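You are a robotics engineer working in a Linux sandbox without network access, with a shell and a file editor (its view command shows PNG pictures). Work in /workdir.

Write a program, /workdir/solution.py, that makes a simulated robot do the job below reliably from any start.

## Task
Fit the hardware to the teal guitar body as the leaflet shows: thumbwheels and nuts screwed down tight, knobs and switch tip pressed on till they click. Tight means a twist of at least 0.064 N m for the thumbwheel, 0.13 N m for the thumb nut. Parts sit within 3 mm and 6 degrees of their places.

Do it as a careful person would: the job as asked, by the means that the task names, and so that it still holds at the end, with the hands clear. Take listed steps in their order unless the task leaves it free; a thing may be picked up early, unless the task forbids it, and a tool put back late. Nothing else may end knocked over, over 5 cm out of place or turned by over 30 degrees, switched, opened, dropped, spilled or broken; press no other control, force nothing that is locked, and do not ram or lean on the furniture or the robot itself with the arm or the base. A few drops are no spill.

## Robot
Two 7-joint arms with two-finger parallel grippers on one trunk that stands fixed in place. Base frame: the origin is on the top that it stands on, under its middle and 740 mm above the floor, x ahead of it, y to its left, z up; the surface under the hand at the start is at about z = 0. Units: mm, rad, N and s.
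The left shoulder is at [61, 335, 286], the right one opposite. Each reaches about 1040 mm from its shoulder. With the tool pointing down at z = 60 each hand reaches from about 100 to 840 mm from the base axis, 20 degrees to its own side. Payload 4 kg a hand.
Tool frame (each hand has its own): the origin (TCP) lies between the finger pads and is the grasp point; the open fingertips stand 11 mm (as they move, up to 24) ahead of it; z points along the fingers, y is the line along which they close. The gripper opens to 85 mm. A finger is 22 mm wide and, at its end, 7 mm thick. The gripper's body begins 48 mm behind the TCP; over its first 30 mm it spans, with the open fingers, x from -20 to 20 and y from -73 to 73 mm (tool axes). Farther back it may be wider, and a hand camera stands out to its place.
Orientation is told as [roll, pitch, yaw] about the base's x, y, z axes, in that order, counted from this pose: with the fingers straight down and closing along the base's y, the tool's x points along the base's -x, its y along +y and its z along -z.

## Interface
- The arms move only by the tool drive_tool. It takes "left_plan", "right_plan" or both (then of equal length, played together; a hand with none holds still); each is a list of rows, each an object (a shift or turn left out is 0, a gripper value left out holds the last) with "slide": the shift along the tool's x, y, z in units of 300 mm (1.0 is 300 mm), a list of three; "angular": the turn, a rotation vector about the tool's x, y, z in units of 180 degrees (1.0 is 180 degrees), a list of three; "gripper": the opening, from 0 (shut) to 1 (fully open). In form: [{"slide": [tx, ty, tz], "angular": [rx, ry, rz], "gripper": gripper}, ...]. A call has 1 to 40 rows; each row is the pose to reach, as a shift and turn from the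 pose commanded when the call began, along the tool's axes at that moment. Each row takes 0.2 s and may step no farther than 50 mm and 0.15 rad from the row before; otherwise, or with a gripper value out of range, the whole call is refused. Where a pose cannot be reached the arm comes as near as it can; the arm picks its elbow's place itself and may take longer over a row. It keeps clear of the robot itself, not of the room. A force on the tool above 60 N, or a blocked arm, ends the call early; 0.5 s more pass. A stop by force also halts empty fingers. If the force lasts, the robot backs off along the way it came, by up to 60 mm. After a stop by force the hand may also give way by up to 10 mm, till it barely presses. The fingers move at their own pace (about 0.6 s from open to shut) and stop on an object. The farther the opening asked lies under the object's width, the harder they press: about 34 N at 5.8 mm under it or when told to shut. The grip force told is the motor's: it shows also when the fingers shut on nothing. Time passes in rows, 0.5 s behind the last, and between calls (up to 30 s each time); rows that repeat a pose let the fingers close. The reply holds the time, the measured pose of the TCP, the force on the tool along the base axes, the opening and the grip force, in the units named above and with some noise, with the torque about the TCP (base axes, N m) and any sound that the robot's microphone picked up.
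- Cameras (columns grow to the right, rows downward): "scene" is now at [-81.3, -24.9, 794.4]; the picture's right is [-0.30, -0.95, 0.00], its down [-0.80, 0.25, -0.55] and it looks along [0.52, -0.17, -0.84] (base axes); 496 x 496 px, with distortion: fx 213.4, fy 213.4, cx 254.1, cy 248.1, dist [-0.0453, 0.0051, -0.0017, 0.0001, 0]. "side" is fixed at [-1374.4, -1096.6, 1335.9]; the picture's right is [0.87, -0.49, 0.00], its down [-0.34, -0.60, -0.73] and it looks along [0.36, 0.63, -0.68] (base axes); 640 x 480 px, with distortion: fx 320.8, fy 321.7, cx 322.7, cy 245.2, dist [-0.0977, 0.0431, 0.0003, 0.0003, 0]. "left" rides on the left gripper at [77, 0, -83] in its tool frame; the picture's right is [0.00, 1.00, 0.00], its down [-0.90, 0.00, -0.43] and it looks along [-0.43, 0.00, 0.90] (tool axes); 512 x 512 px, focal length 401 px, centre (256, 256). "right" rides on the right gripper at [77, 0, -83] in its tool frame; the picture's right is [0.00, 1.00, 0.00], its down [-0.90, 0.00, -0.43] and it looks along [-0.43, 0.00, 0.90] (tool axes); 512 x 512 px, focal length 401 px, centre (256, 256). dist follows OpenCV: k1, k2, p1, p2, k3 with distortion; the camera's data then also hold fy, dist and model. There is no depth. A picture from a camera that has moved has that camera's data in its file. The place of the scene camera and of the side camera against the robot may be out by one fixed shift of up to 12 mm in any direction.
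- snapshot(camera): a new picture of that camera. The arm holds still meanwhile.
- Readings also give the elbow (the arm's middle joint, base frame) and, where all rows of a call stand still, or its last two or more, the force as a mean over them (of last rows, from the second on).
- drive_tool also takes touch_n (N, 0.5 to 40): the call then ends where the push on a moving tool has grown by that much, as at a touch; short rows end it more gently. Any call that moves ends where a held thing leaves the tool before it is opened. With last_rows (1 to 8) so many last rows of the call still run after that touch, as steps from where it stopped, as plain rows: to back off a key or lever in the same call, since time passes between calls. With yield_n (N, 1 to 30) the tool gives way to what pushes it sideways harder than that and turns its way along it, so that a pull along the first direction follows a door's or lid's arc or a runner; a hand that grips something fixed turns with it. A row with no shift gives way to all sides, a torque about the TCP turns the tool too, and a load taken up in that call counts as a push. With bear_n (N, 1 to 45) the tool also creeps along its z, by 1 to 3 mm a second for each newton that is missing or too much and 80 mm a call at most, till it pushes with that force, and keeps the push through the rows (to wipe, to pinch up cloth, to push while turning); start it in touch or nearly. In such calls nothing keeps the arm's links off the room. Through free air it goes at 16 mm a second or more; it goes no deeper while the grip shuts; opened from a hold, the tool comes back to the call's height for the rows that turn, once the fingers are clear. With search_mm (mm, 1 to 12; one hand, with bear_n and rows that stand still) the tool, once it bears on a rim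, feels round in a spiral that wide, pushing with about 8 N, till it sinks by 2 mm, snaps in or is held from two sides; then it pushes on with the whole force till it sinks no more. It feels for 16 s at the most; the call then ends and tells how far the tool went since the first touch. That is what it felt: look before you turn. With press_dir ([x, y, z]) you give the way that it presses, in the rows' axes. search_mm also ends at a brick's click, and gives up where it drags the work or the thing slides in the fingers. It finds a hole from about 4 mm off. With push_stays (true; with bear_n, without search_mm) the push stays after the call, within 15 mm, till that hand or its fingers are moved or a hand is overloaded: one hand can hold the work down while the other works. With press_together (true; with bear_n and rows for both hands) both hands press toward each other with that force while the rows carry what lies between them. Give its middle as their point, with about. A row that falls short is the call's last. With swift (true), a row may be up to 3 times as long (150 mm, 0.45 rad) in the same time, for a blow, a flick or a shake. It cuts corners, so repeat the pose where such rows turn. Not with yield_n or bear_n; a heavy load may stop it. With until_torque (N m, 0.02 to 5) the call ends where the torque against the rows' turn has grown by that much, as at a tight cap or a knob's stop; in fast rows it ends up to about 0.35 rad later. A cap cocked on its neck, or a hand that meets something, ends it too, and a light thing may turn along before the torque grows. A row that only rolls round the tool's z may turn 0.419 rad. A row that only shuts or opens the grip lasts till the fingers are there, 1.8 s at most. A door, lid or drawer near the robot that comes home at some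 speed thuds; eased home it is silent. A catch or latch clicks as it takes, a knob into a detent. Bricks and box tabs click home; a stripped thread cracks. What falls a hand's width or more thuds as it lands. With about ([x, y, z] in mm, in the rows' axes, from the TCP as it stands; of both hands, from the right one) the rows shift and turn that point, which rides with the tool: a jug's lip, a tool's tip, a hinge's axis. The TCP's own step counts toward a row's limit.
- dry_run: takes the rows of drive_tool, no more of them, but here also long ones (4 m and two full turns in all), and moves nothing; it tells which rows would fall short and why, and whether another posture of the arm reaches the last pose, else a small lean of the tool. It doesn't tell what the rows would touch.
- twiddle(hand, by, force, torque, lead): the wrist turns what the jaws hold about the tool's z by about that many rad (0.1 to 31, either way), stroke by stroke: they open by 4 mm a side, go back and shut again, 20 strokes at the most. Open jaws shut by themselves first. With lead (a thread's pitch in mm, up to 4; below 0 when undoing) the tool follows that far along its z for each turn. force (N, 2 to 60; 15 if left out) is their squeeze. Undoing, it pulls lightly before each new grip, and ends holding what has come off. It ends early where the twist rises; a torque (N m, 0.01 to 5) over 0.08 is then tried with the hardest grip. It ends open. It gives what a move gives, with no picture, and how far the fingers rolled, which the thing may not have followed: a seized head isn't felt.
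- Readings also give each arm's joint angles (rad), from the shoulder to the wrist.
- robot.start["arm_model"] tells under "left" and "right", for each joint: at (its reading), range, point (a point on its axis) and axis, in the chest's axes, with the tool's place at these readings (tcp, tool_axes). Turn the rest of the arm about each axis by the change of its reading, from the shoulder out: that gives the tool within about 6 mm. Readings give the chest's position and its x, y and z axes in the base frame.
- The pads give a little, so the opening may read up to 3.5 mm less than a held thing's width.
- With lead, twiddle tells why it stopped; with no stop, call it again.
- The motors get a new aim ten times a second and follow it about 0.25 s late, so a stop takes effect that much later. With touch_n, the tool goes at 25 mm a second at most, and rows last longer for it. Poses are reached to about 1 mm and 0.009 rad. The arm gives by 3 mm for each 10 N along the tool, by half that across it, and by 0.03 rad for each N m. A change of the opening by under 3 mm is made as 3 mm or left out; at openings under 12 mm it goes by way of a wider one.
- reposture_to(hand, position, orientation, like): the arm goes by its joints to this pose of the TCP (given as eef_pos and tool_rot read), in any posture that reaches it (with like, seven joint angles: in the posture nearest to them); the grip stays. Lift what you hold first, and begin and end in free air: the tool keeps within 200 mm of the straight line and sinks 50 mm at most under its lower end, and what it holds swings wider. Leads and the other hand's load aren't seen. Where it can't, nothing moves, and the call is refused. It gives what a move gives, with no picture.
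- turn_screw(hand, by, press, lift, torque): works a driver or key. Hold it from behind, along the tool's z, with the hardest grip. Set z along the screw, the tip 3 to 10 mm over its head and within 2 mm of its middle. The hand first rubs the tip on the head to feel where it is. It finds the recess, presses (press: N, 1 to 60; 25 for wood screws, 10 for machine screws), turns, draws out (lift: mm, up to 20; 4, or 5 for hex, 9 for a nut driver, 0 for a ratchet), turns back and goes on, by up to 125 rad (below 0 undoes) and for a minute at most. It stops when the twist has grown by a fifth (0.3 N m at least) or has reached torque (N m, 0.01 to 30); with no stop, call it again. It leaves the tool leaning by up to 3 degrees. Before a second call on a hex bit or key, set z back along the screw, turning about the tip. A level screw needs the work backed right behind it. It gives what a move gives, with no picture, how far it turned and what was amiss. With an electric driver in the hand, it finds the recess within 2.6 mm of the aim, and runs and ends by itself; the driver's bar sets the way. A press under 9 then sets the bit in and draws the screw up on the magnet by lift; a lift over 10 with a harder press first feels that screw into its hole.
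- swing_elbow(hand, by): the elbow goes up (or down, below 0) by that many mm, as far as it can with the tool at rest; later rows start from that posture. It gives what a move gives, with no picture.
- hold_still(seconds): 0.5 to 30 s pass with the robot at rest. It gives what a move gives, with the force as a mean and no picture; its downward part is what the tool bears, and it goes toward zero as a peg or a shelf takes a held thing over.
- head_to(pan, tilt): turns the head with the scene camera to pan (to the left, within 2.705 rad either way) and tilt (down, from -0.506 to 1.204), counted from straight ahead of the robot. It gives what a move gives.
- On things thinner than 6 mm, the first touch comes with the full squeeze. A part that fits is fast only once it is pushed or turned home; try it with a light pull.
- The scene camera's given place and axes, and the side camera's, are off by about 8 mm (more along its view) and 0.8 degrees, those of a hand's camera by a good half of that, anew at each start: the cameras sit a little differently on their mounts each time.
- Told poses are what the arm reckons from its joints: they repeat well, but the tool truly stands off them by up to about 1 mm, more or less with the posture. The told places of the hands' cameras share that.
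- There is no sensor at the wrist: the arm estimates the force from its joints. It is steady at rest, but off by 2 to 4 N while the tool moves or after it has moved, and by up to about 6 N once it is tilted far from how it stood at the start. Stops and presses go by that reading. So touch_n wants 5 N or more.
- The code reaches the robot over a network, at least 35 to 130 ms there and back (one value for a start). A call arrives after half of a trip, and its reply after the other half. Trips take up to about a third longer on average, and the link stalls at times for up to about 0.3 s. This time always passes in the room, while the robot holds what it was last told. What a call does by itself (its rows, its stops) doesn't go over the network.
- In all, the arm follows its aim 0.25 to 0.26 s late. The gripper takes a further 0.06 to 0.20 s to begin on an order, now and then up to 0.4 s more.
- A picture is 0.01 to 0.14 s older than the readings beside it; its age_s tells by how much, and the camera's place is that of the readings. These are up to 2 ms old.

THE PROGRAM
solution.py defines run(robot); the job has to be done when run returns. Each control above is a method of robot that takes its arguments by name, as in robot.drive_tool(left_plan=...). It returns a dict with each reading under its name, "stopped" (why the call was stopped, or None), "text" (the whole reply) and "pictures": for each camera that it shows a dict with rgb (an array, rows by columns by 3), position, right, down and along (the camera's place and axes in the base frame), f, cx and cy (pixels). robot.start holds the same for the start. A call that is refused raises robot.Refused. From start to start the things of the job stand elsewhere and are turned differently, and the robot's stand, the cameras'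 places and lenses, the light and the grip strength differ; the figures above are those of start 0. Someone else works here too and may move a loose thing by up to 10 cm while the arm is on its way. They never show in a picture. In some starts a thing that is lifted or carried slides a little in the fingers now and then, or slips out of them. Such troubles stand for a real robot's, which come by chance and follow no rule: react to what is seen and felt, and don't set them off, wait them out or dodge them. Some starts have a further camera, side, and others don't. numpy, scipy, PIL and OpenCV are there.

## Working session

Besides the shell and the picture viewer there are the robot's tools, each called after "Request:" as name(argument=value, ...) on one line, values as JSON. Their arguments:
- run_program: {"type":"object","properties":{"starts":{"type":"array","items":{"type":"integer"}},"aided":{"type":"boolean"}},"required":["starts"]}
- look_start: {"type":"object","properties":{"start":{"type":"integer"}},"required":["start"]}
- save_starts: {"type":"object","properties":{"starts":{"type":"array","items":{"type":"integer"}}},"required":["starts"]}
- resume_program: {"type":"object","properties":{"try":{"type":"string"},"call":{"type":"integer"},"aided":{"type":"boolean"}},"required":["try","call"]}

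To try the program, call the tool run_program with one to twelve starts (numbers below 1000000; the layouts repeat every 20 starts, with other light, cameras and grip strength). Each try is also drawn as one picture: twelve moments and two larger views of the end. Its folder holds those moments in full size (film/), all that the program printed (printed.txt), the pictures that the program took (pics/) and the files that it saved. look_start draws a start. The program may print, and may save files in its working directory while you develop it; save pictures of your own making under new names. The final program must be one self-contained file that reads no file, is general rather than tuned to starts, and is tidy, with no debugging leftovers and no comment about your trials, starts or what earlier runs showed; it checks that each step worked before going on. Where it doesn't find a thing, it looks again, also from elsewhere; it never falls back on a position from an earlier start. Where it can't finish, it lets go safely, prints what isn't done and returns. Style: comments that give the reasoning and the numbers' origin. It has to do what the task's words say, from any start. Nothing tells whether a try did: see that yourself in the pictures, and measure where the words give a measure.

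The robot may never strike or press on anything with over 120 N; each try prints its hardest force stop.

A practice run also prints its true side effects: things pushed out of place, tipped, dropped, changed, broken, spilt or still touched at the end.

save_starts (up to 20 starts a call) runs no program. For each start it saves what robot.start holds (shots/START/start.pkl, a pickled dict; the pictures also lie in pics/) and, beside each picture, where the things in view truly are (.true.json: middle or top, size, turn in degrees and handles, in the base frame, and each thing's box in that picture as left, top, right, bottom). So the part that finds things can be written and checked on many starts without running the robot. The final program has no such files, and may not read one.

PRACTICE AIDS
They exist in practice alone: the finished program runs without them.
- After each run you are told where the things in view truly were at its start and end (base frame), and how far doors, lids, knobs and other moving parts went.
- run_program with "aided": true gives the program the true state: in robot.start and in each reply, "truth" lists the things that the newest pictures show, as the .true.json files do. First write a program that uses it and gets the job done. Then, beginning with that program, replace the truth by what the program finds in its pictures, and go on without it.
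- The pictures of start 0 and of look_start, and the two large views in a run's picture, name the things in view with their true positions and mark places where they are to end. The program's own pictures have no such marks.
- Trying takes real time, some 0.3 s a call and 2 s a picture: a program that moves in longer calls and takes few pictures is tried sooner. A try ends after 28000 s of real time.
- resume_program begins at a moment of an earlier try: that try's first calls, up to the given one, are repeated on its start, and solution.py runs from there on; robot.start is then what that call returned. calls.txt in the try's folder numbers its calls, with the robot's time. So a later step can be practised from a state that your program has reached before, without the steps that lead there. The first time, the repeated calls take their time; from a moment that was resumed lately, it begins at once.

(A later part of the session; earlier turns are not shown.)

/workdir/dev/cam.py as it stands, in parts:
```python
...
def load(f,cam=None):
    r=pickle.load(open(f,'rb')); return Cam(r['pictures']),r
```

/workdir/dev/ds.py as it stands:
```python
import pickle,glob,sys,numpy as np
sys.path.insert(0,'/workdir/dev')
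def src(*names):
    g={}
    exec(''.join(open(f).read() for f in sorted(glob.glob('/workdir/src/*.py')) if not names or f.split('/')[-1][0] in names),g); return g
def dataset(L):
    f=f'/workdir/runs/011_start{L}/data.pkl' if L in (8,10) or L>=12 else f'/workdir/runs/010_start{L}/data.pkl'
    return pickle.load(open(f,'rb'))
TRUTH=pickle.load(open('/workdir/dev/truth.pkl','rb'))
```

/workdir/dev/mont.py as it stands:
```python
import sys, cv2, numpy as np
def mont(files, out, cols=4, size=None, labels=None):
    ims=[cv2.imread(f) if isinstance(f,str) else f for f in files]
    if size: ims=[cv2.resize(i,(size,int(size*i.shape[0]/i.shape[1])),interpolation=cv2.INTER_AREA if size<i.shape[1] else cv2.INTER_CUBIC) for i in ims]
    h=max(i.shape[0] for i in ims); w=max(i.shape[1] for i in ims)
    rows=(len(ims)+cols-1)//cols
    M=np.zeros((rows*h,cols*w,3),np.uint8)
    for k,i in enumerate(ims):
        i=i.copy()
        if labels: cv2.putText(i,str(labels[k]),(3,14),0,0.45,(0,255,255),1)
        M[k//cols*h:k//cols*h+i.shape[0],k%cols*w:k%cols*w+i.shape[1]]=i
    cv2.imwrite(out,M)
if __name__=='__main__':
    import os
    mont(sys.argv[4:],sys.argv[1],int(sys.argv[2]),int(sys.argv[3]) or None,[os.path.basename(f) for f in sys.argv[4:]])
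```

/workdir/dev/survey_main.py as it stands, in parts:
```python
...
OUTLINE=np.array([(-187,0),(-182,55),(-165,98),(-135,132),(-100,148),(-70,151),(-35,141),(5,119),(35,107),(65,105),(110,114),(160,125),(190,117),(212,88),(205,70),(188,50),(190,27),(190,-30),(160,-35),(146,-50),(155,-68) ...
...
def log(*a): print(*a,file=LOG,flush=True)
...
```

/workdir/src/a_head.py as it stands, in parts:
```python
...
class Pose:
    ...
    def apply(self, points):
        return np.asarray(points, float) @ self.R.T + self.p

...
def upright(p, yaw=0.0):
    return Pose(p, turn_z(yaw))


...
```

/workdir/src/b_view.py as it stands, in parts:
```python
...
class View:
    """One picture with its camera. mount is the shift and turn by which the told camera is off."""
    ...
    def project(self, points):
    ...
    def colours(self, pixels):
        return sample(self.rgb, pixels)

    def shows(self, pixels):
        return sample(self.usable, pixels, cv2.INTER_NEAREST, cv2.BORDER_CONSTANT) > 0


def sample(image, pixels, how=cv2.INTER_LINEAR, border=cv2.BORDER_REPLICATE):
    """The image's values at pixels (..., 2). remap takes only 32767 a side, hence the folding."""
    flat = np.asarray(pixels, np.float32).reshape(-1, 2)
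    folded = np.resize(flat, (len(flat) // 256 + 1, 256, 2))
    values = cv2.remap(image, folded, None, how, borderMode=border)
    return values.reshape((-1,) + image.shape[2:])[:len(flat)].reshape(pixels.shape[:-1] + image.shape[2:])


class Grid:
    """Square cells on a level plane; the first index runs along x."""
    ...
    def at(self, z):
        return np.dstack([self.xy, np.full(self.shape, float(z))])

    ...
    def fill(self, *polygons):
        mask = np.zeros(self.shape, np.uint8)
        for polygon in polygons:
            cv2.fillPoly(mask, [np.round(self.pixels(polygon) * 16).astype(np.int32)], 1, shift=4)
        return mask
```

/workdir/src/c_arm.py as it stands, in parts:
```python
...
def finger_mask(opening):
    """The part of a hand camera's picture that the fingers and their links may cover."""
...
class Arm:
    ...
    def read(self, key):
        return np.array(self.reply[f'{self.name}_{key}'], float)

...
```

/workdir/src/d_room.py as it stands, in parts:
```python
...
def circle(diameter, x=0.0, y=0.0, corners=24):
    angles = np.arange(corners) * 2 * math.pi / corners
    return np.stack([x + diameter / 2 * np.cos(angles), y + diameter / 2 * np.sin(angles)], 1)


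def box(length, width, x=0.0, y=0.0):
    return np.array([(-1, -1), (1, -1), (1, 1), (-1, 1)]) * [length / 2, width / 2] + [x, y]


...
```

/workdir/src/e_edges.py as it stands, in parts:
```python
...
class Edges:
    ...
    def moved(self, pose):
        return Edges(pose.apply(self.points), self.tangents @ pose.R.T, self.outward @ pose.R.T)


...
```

View /workdir/dev/v/a.png

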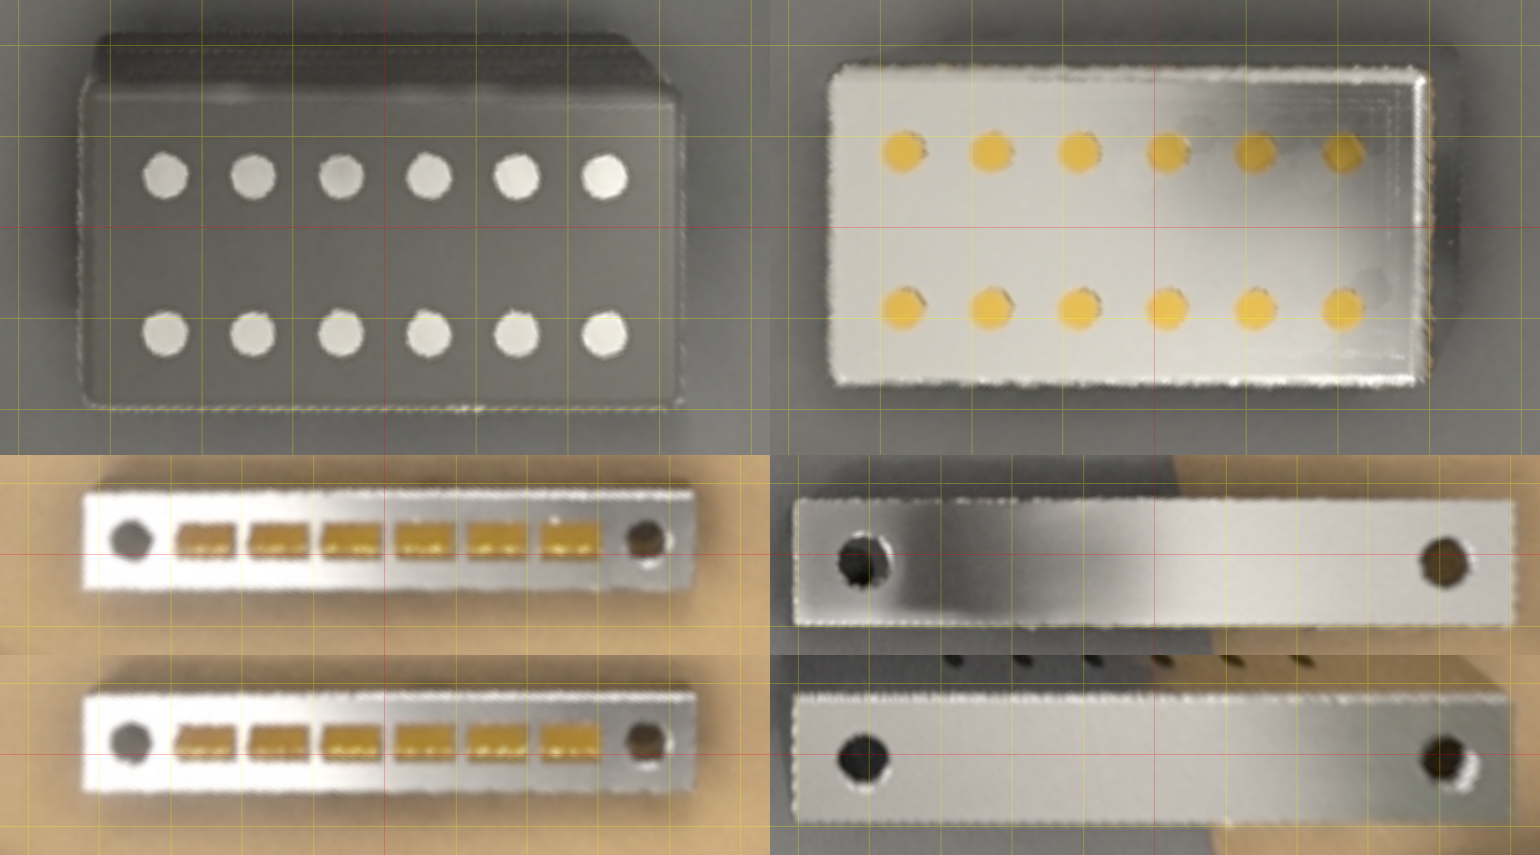

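```bash
cd /workdir && cat > src/g_parts.py <<'E'


# ---------------------------------------------------------------- the parts

class Kind:
    """A sort of part. Its frame has the origin under its middle and, once fitted, the body's axes."""

    def __init__(self, name, seats, outline, height, period, holes=(), marks=(), rest=0.0):
        self.name, self.outline, self.height, self.holes = name, outline, height, holes
        self.seats = seats          # where it belongs, in the body's frame
        self.period = period        # the turn after which it looks the same; 0 for a round one
        self.rest = rest            # how high above the table it is kept
        self.radius = np.linalg.norm(outline, axis=1).max()
        self.top_edges = sum((rim(polygon, height) for polygon in [*holes, *marks]), rim(outline, height))
        self.edges = self.top_edges + rim(outline, 0, foot=True)


def pair(diameter, spread):
    return [circle(diameter, 0, y, 12) for y in (-spread, spread)]


STRINGS = (np.arange(6) - 2.5) * 10.4
POLES = [circle(5.2, x, y, 6) for x in (-9.3, 9.3) for y in STRINGS]
POSTS, STUDS = [(-41, -37), (-41, 37)], [(-91, -41), (-91, 41)]
POTS = [(-13, -98), (-63, -116), (-113, -106), (-148, -68)]
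PINS, SWITCH = [(52, -72), (112, -75)], (152, 84)
GUARD_OUTLINE = np.array([(-56, 1), (-39, -19), (31, -23), (54, -16.5), (42, 24.5), (-55, 21)], float)

WHEEL = Kind('thumbwheel', [(*at, 2) for at in POSTS], circle(19), 8, 0, [circle(5.3, corners=12)])
BRIDGE = Kind('bridge', [(-41, 0, 10)], box(14, 88), 11, math.pi, pair(5.8, 37), [box(5, 8.4, 0, y) for y in STRINGS])
SPACER = Kind('spacer', [(*at, 0) for at in STUDS], circle(16), 8, 0, [circle(6.6, corners=12)])
TAILPIECE = Kind('tailpiece', [(-91, 0, 8)], box(18, 102), 12, math.pi, pair(7, 41))
NUT = Kind('thumb nut', [(*at, 20) for at in STUDS], circle(19), 12, 0, [circle(6.3, corners=12)])
BLACK_PICKUP = Kind('bridge pickup', [(0, 0, -13)], box(38, 70), 22, math.pi, marks=POLES)
SILVER_PICKUP = Kind('neck pickup', [(97, 0, -13)], box(38, 70), 22, math.pi, marks=POLES)
RING = Kind('pickup ring', [(0, 0, 0), (97, 0, 0)], box(48, 92), 8, math.pi, [box(39, 72)])
GUARD = Kind('pickguard', [(82, -72, 6)], GUARD_OUTLINE, 3, 2 * math.pi,
             [circle(5.5, -30.2, 0, 12), circle(5.5, 30, -1, 12)], rest=12)
SWITCH_RING = Kind('switch ring', [(*SWITCH, 0)], circle(33), 3, 0, [circle(13)], rest=12)
TIP = Kind('switch tip', [(*SWITCH, 10)], circle(12), 16, 0)
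TONE_KNOB = Kind('tone knob', [(*at, 2) for at in POTS[2:]], circle(25), 16, 0)
VOLUME_KNOB = Kind('volume knob', [(*at, 2) for at in POTS[:2]], circle(25), 16, 0)
KINDS = [WHEEL, BRIDGE, SPACER, TAILPIECE, NUT, BLACK_PICKUP, SILVER_PICKUP, RING, GUARD, SWITCH_RING, TIP,
         TONE_KNOB, VOLUME_KNOB]


def propose(view, kind, grid, floor):
    """Places where the picture's edges run like those on the kind's top, as (score, pose).

    Only the edges' direction counts, so that black on grey scores like white on grey."""
    pixels = view.project(grid.at(floor + kind.height))
    slope_x, slope_y = np.gradient(cv2.GaussianBlur(view.colours(pixels), (0, 0), 0.8), axis=(0, 1))
    # Squared, as complex numbers, the slopes of a dark-to-light and a light-to-dark edge are alike.
    slope = slope_x + 1j * slope_y
    field = (slope ** 2).sum(-1) / ((abs(slope) ** 2).sum(-1) + 2.5 ** 2) * view.shows(pixels)
    field = np.dstack([field.real, field.imag]).astype(np.float32)
    shrink = 2 if kind.period else 1
    half = math.ceil(kind.radius / shrink) + 1
    field = cv2.resize(field, None, fx=1 / shrink, fy=1 / shrink, interpolation=cv2.INTER_AREA)
    field = cv2.copyMakeBorder(field, half, half, half, half, cv2.BORDER_CONSTANT)
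    yaws = np.arange(0, kind.period or 0.01, math.pi / 40)
    scores = []
    for yaw in yaws:
        edges = kind.top_edges.moved(upright((0, 0, 0), yaw))
        across = -(edges.tangents[:, 0] + 1j * edges.tangents[:, 1]) ** 2 / len(edges.points)
        template = np.zeros((2 * half + 1, 2 * half + 1, 2), np.float32)
        np.add.at(template, tuple(np.round(edges.points[:, :2].T / shrink).astype(int) + half),
                  np.stack([across.real, across.imag], 1))
        scores.append(cv2.matchTemplate(field, template, cv2.TM_CCORR))
    best, turned = np.max(scores, 0), np.argmax(scores, 0)
    peaks = np.argwhere((best >= cv2.dilate(best, np.ones((9, 9)))) & (best > 0.25))
    return [(best[i, j], upright([*(grid.low + shrink * np.array([i, j]) + (shrink - 1) / 2), floor], yaws[turned[i, j]]))
            for i, j in sorted(peaks, key=lambda peak: -best[tuple(peak)])[:8]]
E
cat > dev/t_prop.py <<'E'
import sys,time;sys.path.insert(0,'/workdir/dev')
from ds import *
globals().update(src())
cv2.setNumThreads(1)
np.set_printoptions(suppress=True,linewidth=200,precision=2)
C=pickle.load(open('dev/cal.pkl','rb'))
def views(L):
    d=dataset(L)
    return [View(x['pic'],C[L,x['arm']][0],finger_mask(85)) for x in d['data'] if x['tag']=='survey' and (L,x['arm']) in C]
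def foot(v):
    r=np.array([[(a-256)/401,(b-256)/401,1] for a in (0,512) for b in (0,480)])@v.camera.R.T
    c=v.camera.p+r*np.minimum(v.camera.p[2]/np.maximum(-r[:,2],1e-3),520)[:,None]
    return Grid(c.min(0)[:2],c.max(0)[:2],1)
def one(L):
    out=[]
    for i,v in enumerate(views(L)):
        g=foot(v)
        for k in KINDS:
            if k is not TIP: out+=[(k.name,i,s,p.p,p.yaw) for s,p in propose(v,k,g,1+k.rest)]
    return out
if __name__=='__main__':
    from multiprocessing import Pool
    t=time.time(); R=Pool(2).map(one,range(20)); print(time.time()-t)
    pickle.dump(R,open('dev/prop.pkl','wb'))
E
OMP_NUM_THREADS=1 python3 dev/t_prop.py; cat > dev/t_prop2.py <<'E'
from t_prop import *
R=pickle.load(open('dev/prop.pkl','rb'))
NAME={'guitar bridge':'bridge','tailpiece spacer':'spacer'}
if __name__=='__main__':
  for k in KINDS:
    T=[];F=[]
    for L in range(20):
        tr=[t for t in TRUTH[L] if NAME.get(t['name'],t['name'])==k.name]
        P=[p for p in R[L] if p[0]==k.name]
        for t in tr:
            if (L,'right') not in C and t['centre'][1]<C[L,'left'][1][1]: continue
            T.append((round(max([p[2] for p in P if np.linalg.norm(p[3][:2]-t['centre'][:2])<5],default=0),2),L))
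        F.append(max([p[2] for p in P if all(np.linalg.norm(p[3][:2]-t['centre'][:2])>15 for t in TRUTH[L])],default=0))
    print(k.name,len(T),[(float(a),b) for a,b in sorted(T)[:5]],'med %.2f'%np.median([t[0] for t in T] or [0]),'false',np.sort(F)[[0,10,19]],sum(len([p for p in r if p[0]==k.name]) for r in R)/20)
E
python3 dev/t_prop2.py
```

```text
497.90936279296875
thumbwheel 33 [(0.7300000190734863, 14), (0.8899999856948853, 1), (0.8899999856948853, 16), (0.8999999761581421, 13), (0.9100000262260437, 1)] med 0.95 false [0.68 0.79 0.97] 89.6
bridge 20 [(0.44999998807907104, 8), (0.49000000953674316, 15), (0.5299999713897705, 19), (0.5699999928474426, 11), (0.5899999737739563, 14)] med 0.68 false [0.41 0.44 0.48] 89.3
spacer 23 [(0.6600000262260437, 15), (0.7099999785423279, 14), (0.7300000190734863, 13), (0.7300000190734863, 16), (0.7599999904632568, 6)] med 0.87 false [0.86 0.94 0.98] 89.6
tailpiece 20 [(0.7300000190734863, 10), (0.75, 12), (0.7799999713897705, 7), (0.7799999713897705, 18), (0.800000011920929, 4)] med 0.86 false [0.57 0.62 0.72] 89.6
thumb nut 40 [(0.8500000238418579, 10), (0.9200000166893005, 7), (0.9200000166893005, 18), (0.9300000071525574, 2), (0.9300000071525574, 14)] med 0.98 false [0.7  0.81 0.98] 89.6
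bridge pickup 13 [(0.550000011920929, 7), (0.5600000023841858, 3), (0.5600000023841858, 17), (0.5699999928474426, 11), (0.5699999928474426, 18)] med 0.58 false [0.44 0.46 0.65] 71.35
neck pickup 14 [(0.5400000214576721, 8), (0.6100000143051147, 5), (0.6399999856948853, 7), (0.6399999856948853, 17), (0.6499999761581421, 3)] med 0.69 false [0.44 0.46 0.65] 71.35
pickup ring 28 [(0.8700000047683716, 5), (0.8700000047683716, 8), (0.8799999952316284, 15), (0.8799999952316284, 19), (0.8899999856948853, 3)] med 0.92 false [0.59 0.65 0.74] 89.6
pickguard 14 [(0.7699999809265137, 9), (0.8199999928474426, 7), (0.8299999833106995, 2), (0.8299999833106995, 19), (0.8600000143051147, 17)] med 0.88 false [0.46 0.52 0.6 ] 89.6
switch ring 13 [(0.7300000190734863, 3), (0.8100000023841858, 5), (0.8199999928474426, 9), (0.8299999833106995, 16), (0.8500000238418579, 2)] med 0.87 false [0.57 0.66 0.82] 89.6
switch tip 2 [(0.0, 4), (0.0, 13)] med 0.00 false [0 0 0] 0.0
tone knob 24 [(0.0, 5), (0.6100000143051147, 19), (0.6899999976158142, 5), (0.7200000286102295, 2), (0.7599999904632568, 2)] med 0.84 false [0.74 0.87 0.93] 89.6
volume knob 39 [(0.0, 5), (0.9700000286102295, 13), (0.9800000190734863, 0), (0.9800000190734863, 1), (0.9800000190734863, 3)] med 0.99 false [0.74 0.87 0.93] 89.6
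```

```bash
cd /workdir && python3 - <<'E'
import re
s=open('src/g_parts.py').read()
a=s.index('def propose')
s=s[:a]+'''def propose(view, kind, grid, floor):
    """Places where the picture's edges run like those on the kind's top, as (score, pose).

    Only the edges' direction counts, so that black on grey scores like white on grey."""
    pixels = view.project(grid.at(floor + kind.height))
    picture = cv2.GaussianBlur(view.colours(pixels), (0, 0), 0.8)
    slope_x, slope_y = cv2.Sobel(picture, -1, 0, 1, scale=1 / 8), cv2.Sobel(picture, -1, 1, 0, scale=1 / 8)
    xx, yy, xy = ((a * b) @ np.ones(3, np.float32)
                  for a, b in ((slope_x, slope_x), (slope_y, slope_y), (slope_x, slope_y)))
    # The doubled angle makes dark-to-light and light-to-dark alike. Wood grain stays under 2.5 levels a mm.
    field = np.dstack([yy - xx, -2 * xy]) * (100 * view.shows(pixels) / (xx + yy + 2.5 ** 2))[..., None]
    shrink = 2 if kind.period else 1
    field = cv2.resize(field, None, fx=1 / shrink, fy=1 / shrink, interpolation=cv2.INTER_AREA)
    (rows, columns, _), half = field.shape, math.ceil(kind.radius / shrink) + 1
    agreement = [np.pad((field @ [math.cos(a), math.sin(a)]).astype(np.int16), half)
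                 for a in np.arange(16) * math.pi / 8]
    yaws = np.arange(0, kind.period or 0.01, math.pi / 40)
    sums = np.zeros((len(yaws), rows, columns), np.int16)
    for total, yaw in zip(sums, yaws):
        edges = kind.top_edges.moved(upright((0, 0, 0), yaw))
        directions = np.round(np.arctan2(edges.tangents[:, 1], edges.tangents[:, 0]) * 16 / math.pi).astype(int) % 16
        for direction, (i, j) in zip(directions, np.round(edges.points[:, :2] / shrink).astype(int) + half):
            total += agreement[direction][i:i + rows, j:j + columns]
    best = sums.max(0) / (100 * len(kind.top_edges.points))
    peaks = np.argwhere((best >= cv2.dilate(best, np.ones((9, 9)))) & (best > (0.3 if kind.period else 0.45)))
    return [(best[i, j], upright([*(grid.low + shrink * np.array([i, j]) + (shrink - 1) / 2), floor],
                                 yaws[sums[:, i, j].argmax()]))
            for i, j in sorted(peaks, key=lambda peak: -best[tuple(peak)])[:10]]
'''
open('src/g_parts.py','w').write(s)
E
cat > dev/t5.py <<'E'
from t_prop import *
from mont import *
t=time.time(); r=one(2); print(time.time()-t,len(r))
T=[]
for L in (0,2,5,6,8,11,13,15,17,19):
    V=views(L); H=np.zeros((160,160)); o=[]
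    for v in V[:7]:
        c=cv2.GaussianBlur(v.rgb,(0,0),1.5)[v.usable>0]+2
        r=np.log(c[:,0]/c[:,1]);b=np.log(c[:,2]/c[:,1])
        H+=np.histogram2d(b,r,160,[[-1.0,.6],[-.8,.8]])[0]
        m=(abs(r)<.15)&(abs(b-.05)<.2)&(c[:,1]<130); w=(r>.1)&(r<.45)&(b<-.25)
        o.append('%d/%d'%(np.median(c[m,1]),np.median(c[w,1])))
    print(L,o)
    T.append(cv2.applyColorMap(np.clip(np.log1p(H)*25,0,255).astype(np.uint8),cv2.COLORMAP_JET))
mont(T,'dev/v/a.png',5,240)
E
OMP_NUM_THREADS=1 python3 dev/t5.py
```

```text
14.658697128295898 1125
0 ['92/118', '95/127', '94/136', '77/131', '88/134', '86/120', '76/121']
2 ['96/124', '91/124', '90/138', '85/143', '86/129', '83/107', '89/142']
5 ['91/121', '93/129', '105/135', '89/146', '92/139', '88/116', '101/163']
6 ['79/102', '86/118', '78/112', '75/127', '81/117', '80/98', '69/108']
8 ['99/129', '92/131', '89/145', '84/149', '94/139', '84/116', '89/130']
11 ['96/128', '98/133', '103/143', '93/151', '95/144', '90/125', '97/152']
13 ['85/108', '78/107', '70/114', '81/130', '80/124', '75/100', '81/121']
15 ['82/109', '84/119', '94/135', '95/147', '83/128', '85/101', '79/129']
17 ['86/118', '88/125', '90/136', '89/130', '74/113', '84/111', '79/130']
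19 ['91/124', '79/118', '90/141', '76/126', '81/128', '91/110', '78/119']
```

View /workdir/dev/v/a.png

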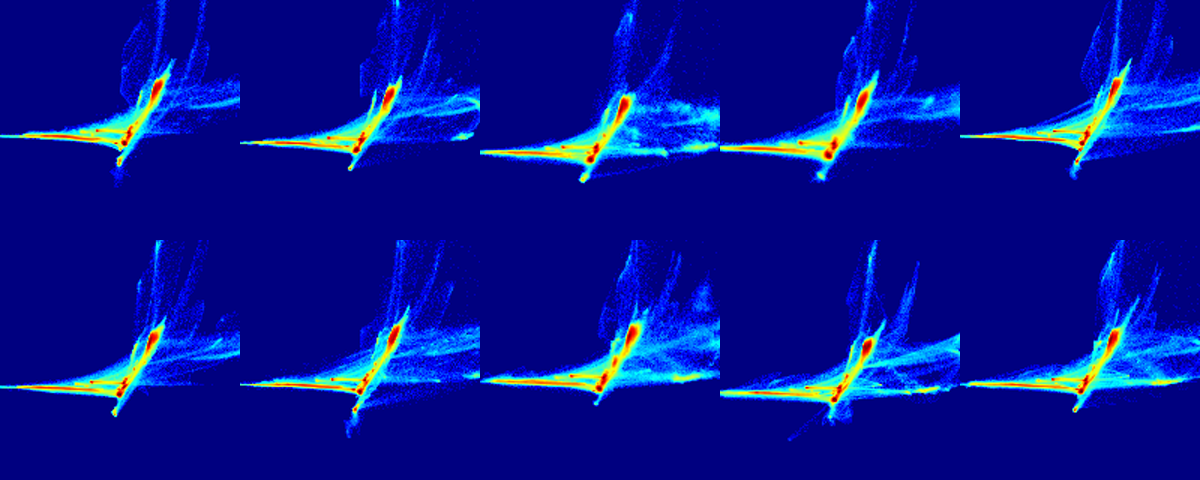

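```bash
cd /workdir && cat > dev/t6.py <<'E'
from t_prop import *
from t_prop2 import NAME,R
import matplotlib
E
python3 -c "import matplotlib" ; cat > dev/t6.py <<'E'
from t_prop import *
from t_prop2 import NAME,R
def tones(rgb):
    r,g,b=np.moveaxis(np.log(rgb+.03),-1,0); return np.stack([g,r-b,g-(r+b)/2],-1)
def face(k):
    g=Grid((-60,-60),(60,60),.5); m=g.fill(k.outline)-g.fill(*k.holes)
    P=g.xy[cv2.erode(m,np.ones((7,7)))>0]; P=P[::max(1,len(P)//150)]
    return np.c_[P,np.full(len(P),k.height)]
out={}
for L in range(20):
    d=dataset(L); V=views(L); A=[x['arm'] for x in d['data'] if x['tag']=='survey' and (L,x['arm']) in C]
    ref={}
    for a in set(A):
        m,p,y=C[L,a]; b=upright(p,y); ring=b.apply(np.c_[OUTLINE*1.13,np.full(len(OUTLINE),-44)])
        c=np.vstack([v.colours(v.project(ring))[v.shows(v.project(ring))] for v,aa in zip(V,A) if aa==a])
        ok=(c.max(1)<1.35*c.min(1))&(c[:,1]<140); ref[a]=np.median(c[ok],0)
        if L<6: print(L,a,ok.sum(),len(ok),ref[a])
    for name,i,s,p,yaw in R[L]:
        k=[k for k in KINDS if k.name==name][0]
        if s>.5 and any(NAME.get(t['name'],t['name'])==name and np.linalg.norm(p[:2]-t['centre'][:2])<4 for t in TRUTH[L]):
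            v=V[i];P=upright(p,yaw); f=tones(np.median(v.colours(v.project(P.apply(face(k)))),0)/ref[A[i]])
            hs=[h.mean(0) for h in k.holes] or [(0,0)]
            h=tones(np.mean(v.colours(v.project(P.apply([[*c,k.height] for c in hs]))),0)/ref[A[i]])
            out.setdefault(name,[]).append(np.r_[f,h[0]-f[0]])
    for v,a in zip(V,A):
        t=tones(cv2.GaussianBlur(v.rgb,(0,0),1)[v.usable>0][::300]/ref[a])
        out.setdefault('wood',[]).extend(np.c_[t,0*t[:,0]][(abs(t[:,1]-.75)<.35)&(abs(t[:,2]-.12)<.12)])
        px=v.project(upright(*C[L,a][1:]).apply([[u,w,-44] for u in list(range(-440,-220,30))+list(range(250,450,30)) for w in (-100,0,100)]))
        t=tones(v.colours(px)[v.shows(px)]/ref[a]); out.setdefault('mat',[]).extend(np.c_[t,0*t[:,0]][abs(t[:,1])<.3])
for n,f in out.items():
    f=np.array(f); print('%-14s'%n,len(f),*[np.percentile(f[:,j],[0,3,50,97,100]) for j in range(4)])
E
python3 dev/t6.py
```

```text
0 left 61 82 [74.3  72.08 69.06]
1 left 62 81 [69.93 70.42 67.77]
2 right 41 44 [69.98 69.02 66.88]
2 left 61 76 [74.82 76.82 75.88]
3 right 41 43 [71.09 69.94 67.17]
3 left 55 68 [68.06 72.43 72.  ]
4 left 51 72 [67.1  64.8  61.96]
5 right 42 45 [78.44 81.99 86.17]
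5 left 54 67 [68.41 73.74 75.97]
thumbwheel     104 [0.13 0.28 0.75 1.32 1.38] [-0.07 -0.06  0.03  0.07  0.16] [-0.03 -0.03 -0.    0.01  0.02] [-4.41 -3.32 -1.77 -0.78 -0.32]
spacer         57 [-0.32 -0.3  -0.04  0.58  0.67] [-0.    0.    0.04  0.16  0.18] [-0.03 -0.03 -0.01  0.01  0.04] [-3.46 -3.21 -2.   -0.72 -0.26]
tailpiece      58 [0.06 0.24 0.81 1.28 1.37] [-0.08 -0.05  0.02  0.08  0.1 ] [-0.02 -0.02 -0.    0.01  0.02] [-2.77 -2.59 -1.73 -0.72 -0.5 ]
thumb nut      114 [0.14 0.24 0.67 1.29 1.35] [-0.05  0.15  1.28  1.42  1.49] [-0.    0.04  0.37  0.41  0.42] [-4.15 -3.62 -2.13 -1.26 -0.51]
volume knob    112 [0.75 0.82 0.99 1.14 1.21] [0.23 0.33 0.43 0.48 0.5 ] [0.04 0.06 0.1  0.12 0.13] [-0.02 -0.01 -0.    0.02  0.03]
bridge         45 [0.16 0.17 0.6  1.31 1.32] [-0.05 -0.03  0.1   0.41  0.48] [-0.03 -0.03  0.    0.06  0.08] [-2.41 -2.2  -1.42 -0.63 -0.42]
tone knob      48 [-0.36 -0.36 -0.12  0.35  0.43] [-0.01  0.01  0.04  0.07  0.08] [-0.03 -0.03 -0.01  0.01  0.01] [-0.03 -0.03 -0.01  0.04  0.05]
wood           50202 [-1.36  0.05  0.55  0.78  1.3 ] [0.4  0.45 0.58 0.66 1.1 ] [0.   0.03 0.07 0.1  0.24] [0. 0. 0. 0. 0.]
mat            2563 [-1.92 -0.21  0.19  0.87  1.41] [-0.28 -0.03  0.01  0.08  0.29] [-0.07 -0.03 -0.    0.02  0.2 ] [0. 0. 0. 0. 0.]
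pickup ring    88 [0.7  0.74 0.93 1.11 1.14] [0.28 0.33 0.42 0.47 0.49] [0.05 0.06 0.1  0.12 0.13] [-1.39 -0.96 -0.8  -0.37 -0.3 ]
switch ring    44 [-0.34 -0.28 -0.06  0.38  0.44] [0.02 0.02 0.05 0.07 0.07] [-0.02 -0.02 -0.    0.02  0.02] [0.22 0.32 0.62 0.8  0.83]
bridge pickup  27 [-0.32 -0.27  0.18  0.72  0.77] [-0.    0.    0.04  0.07  0.08] [-0.03 -0.02 -0.    0.01  0.02] [-0.16 -0.12 -0.    0.03  0.04]
pickguard      50 [0.84 0.89 1.03 1.15 1.21] [0.04 0.04 0.08 0.1  0.11] [-0.01 -0.01  0.01  0.03  0.03] [-1.47 -1.44 -1.19 -0.67 -0.42]
neck pickup    36 [0.4  0.44 0.82 1.39 1.41] [-0.09  0.03  0.06  0.12  0.12] [-0.02 -0.01 -0.    0.02  0.02] [-0.11 -0.04  0.01  0.04  0.07]Traceback (most recent call last):
  File "<string>", line 1, in <module>
    import matplotlib
ModuleNotFoundError: No module named 'matplotlib'
```

```bash
cd /workdir && cat > dev/t7.py <<'E'
from t_prop import *
from mont import *
T=[]
for L in (2,3,7,9,13,17,19,11):
    V=views(L); g=Grid((-120,-1000),(800,900),3); S=[]
    for v in V:
        px=v.project(g.at(1)); c=v.colours(px); c[~v.shows(px)]=np.nan; S.append(c)
    M=np.nan_to_num(np.nanmedian(S,0)).astype(np.uint8)
    b=C[L,'left'][1]
    T.append(np.ascontiguousarray(M[::-1,::-1,::-1]))
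mont(T,'dev/v/a.png',2,None,(2,3,7,9,13,17,19,11))
E
python3 dev/t7.py 2>/dev/null
```

```text
(no output)
```

View /workdir/dev/v/a.png

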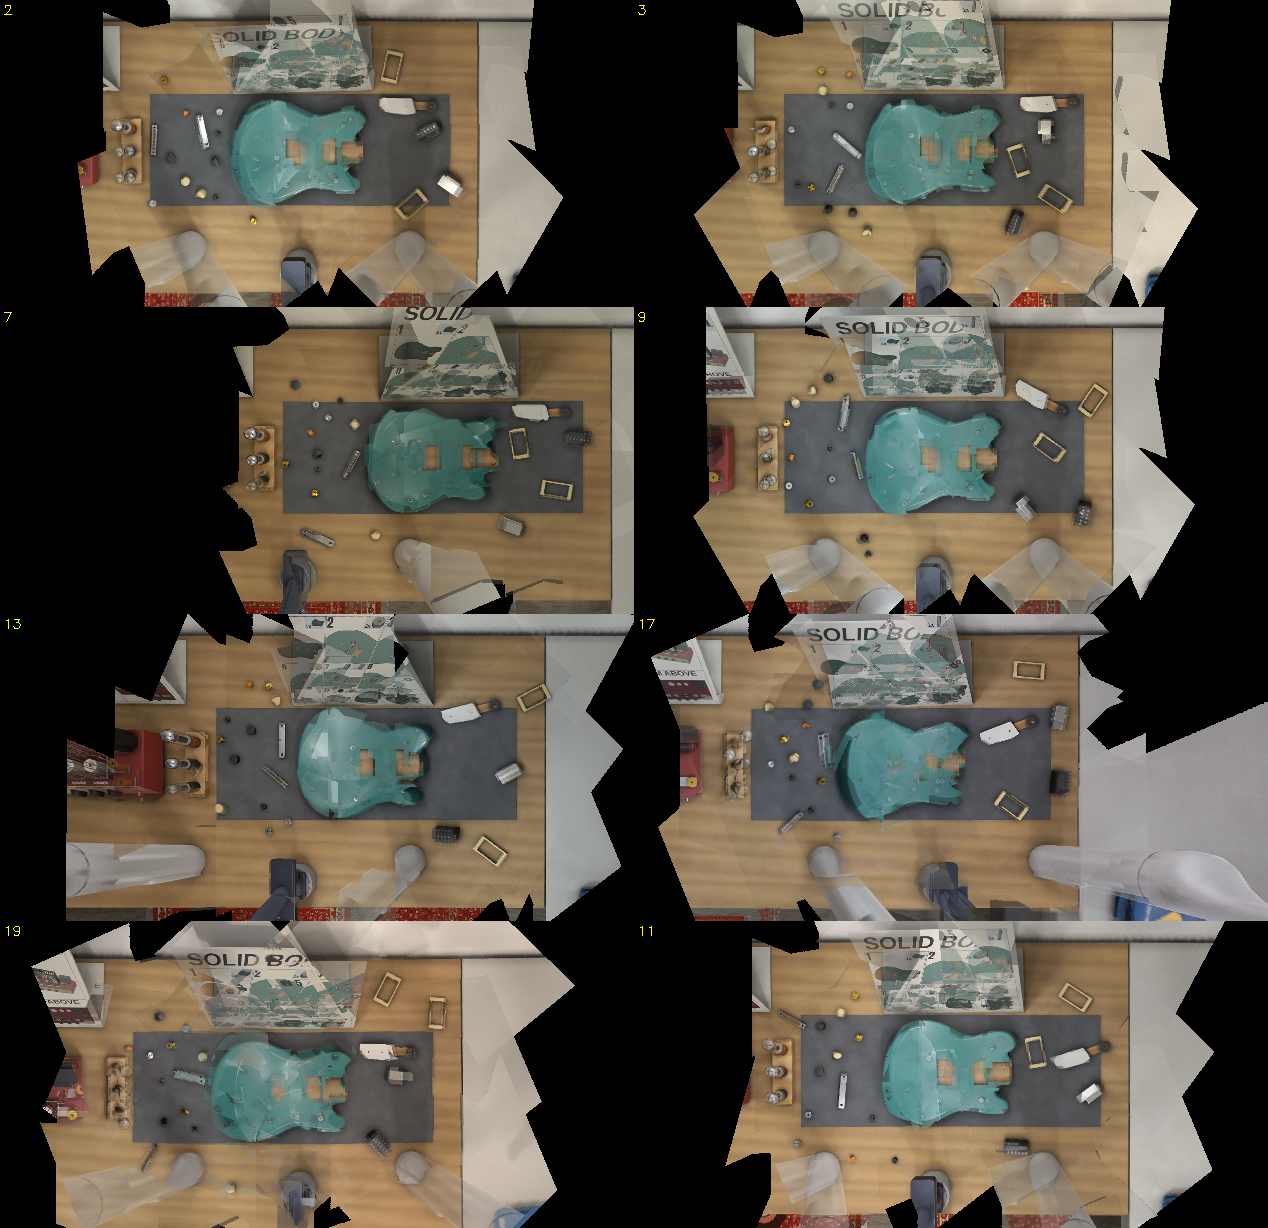

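```bash
cd /workdir && cat > dev/t8.py <<'E'
from t_prop import *
from mont import *
m=np.load('dev/ba0.npy'); b=upright(m[6:9],m[9])
V=[View(pickle.load(open(f'runs/003_start0/L{k:02d}.pkl','rb'))['pictures'],m[:6],finger_mask(85)) for k in range(20)]
T=[]
for at,h in ((POSTS[0],10),(STUDS[0],15),(POTS[0],7),(POTS[2],7),(PINS[0],7),(SWITCH,10)):
    P=b.apply([*at,h]); c=[]
    for v in V:
        px=v.project(P[None])
        if v.shows(px)[0] and 40<px.min() and px.max()<470: d=v.camera.p-P; c.append((np.linalg.norm(d),d[2]/np.linalg.norm(d),v))
    c.sort(key=lambda x:x[0]); c=sorted(c[:6],key=lambda x:x[1]); 
    for d,_,v in (c[0],c[len(c)//2],c[-1]):
        px=v.project(P); s=401/d*36/260
        g=np.stack(np.meshgrid(np.arange(260)-130,np.arange(260)-130),-1)*s+px
        T.append(np.clip(sample(v.rgb,g,cv2.INTER_CUBIC),0,255).astype(np.uint8)[...,::-1])
mont(T,'dev/v/a.png',6)
x=np.load('dev/ba1.npy');T=[]
for k in (1,3,5,7):
    T.append(pickle.load(open(f'runs/008_start0/P{k}.pkl','rb'))['pictures']['rgb'][...,::-1])
mont(T,'dev/v/b.png',4,390);mont(['dev/v/a.png','dev/v/b.png'],'dev/v/c.png',1);cv2.imwrite('dev/v/c.png',cv2.imread('dev/v/c.png')[:1170])
E
python3 dev/t8.py
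```

```text
(no output)
```

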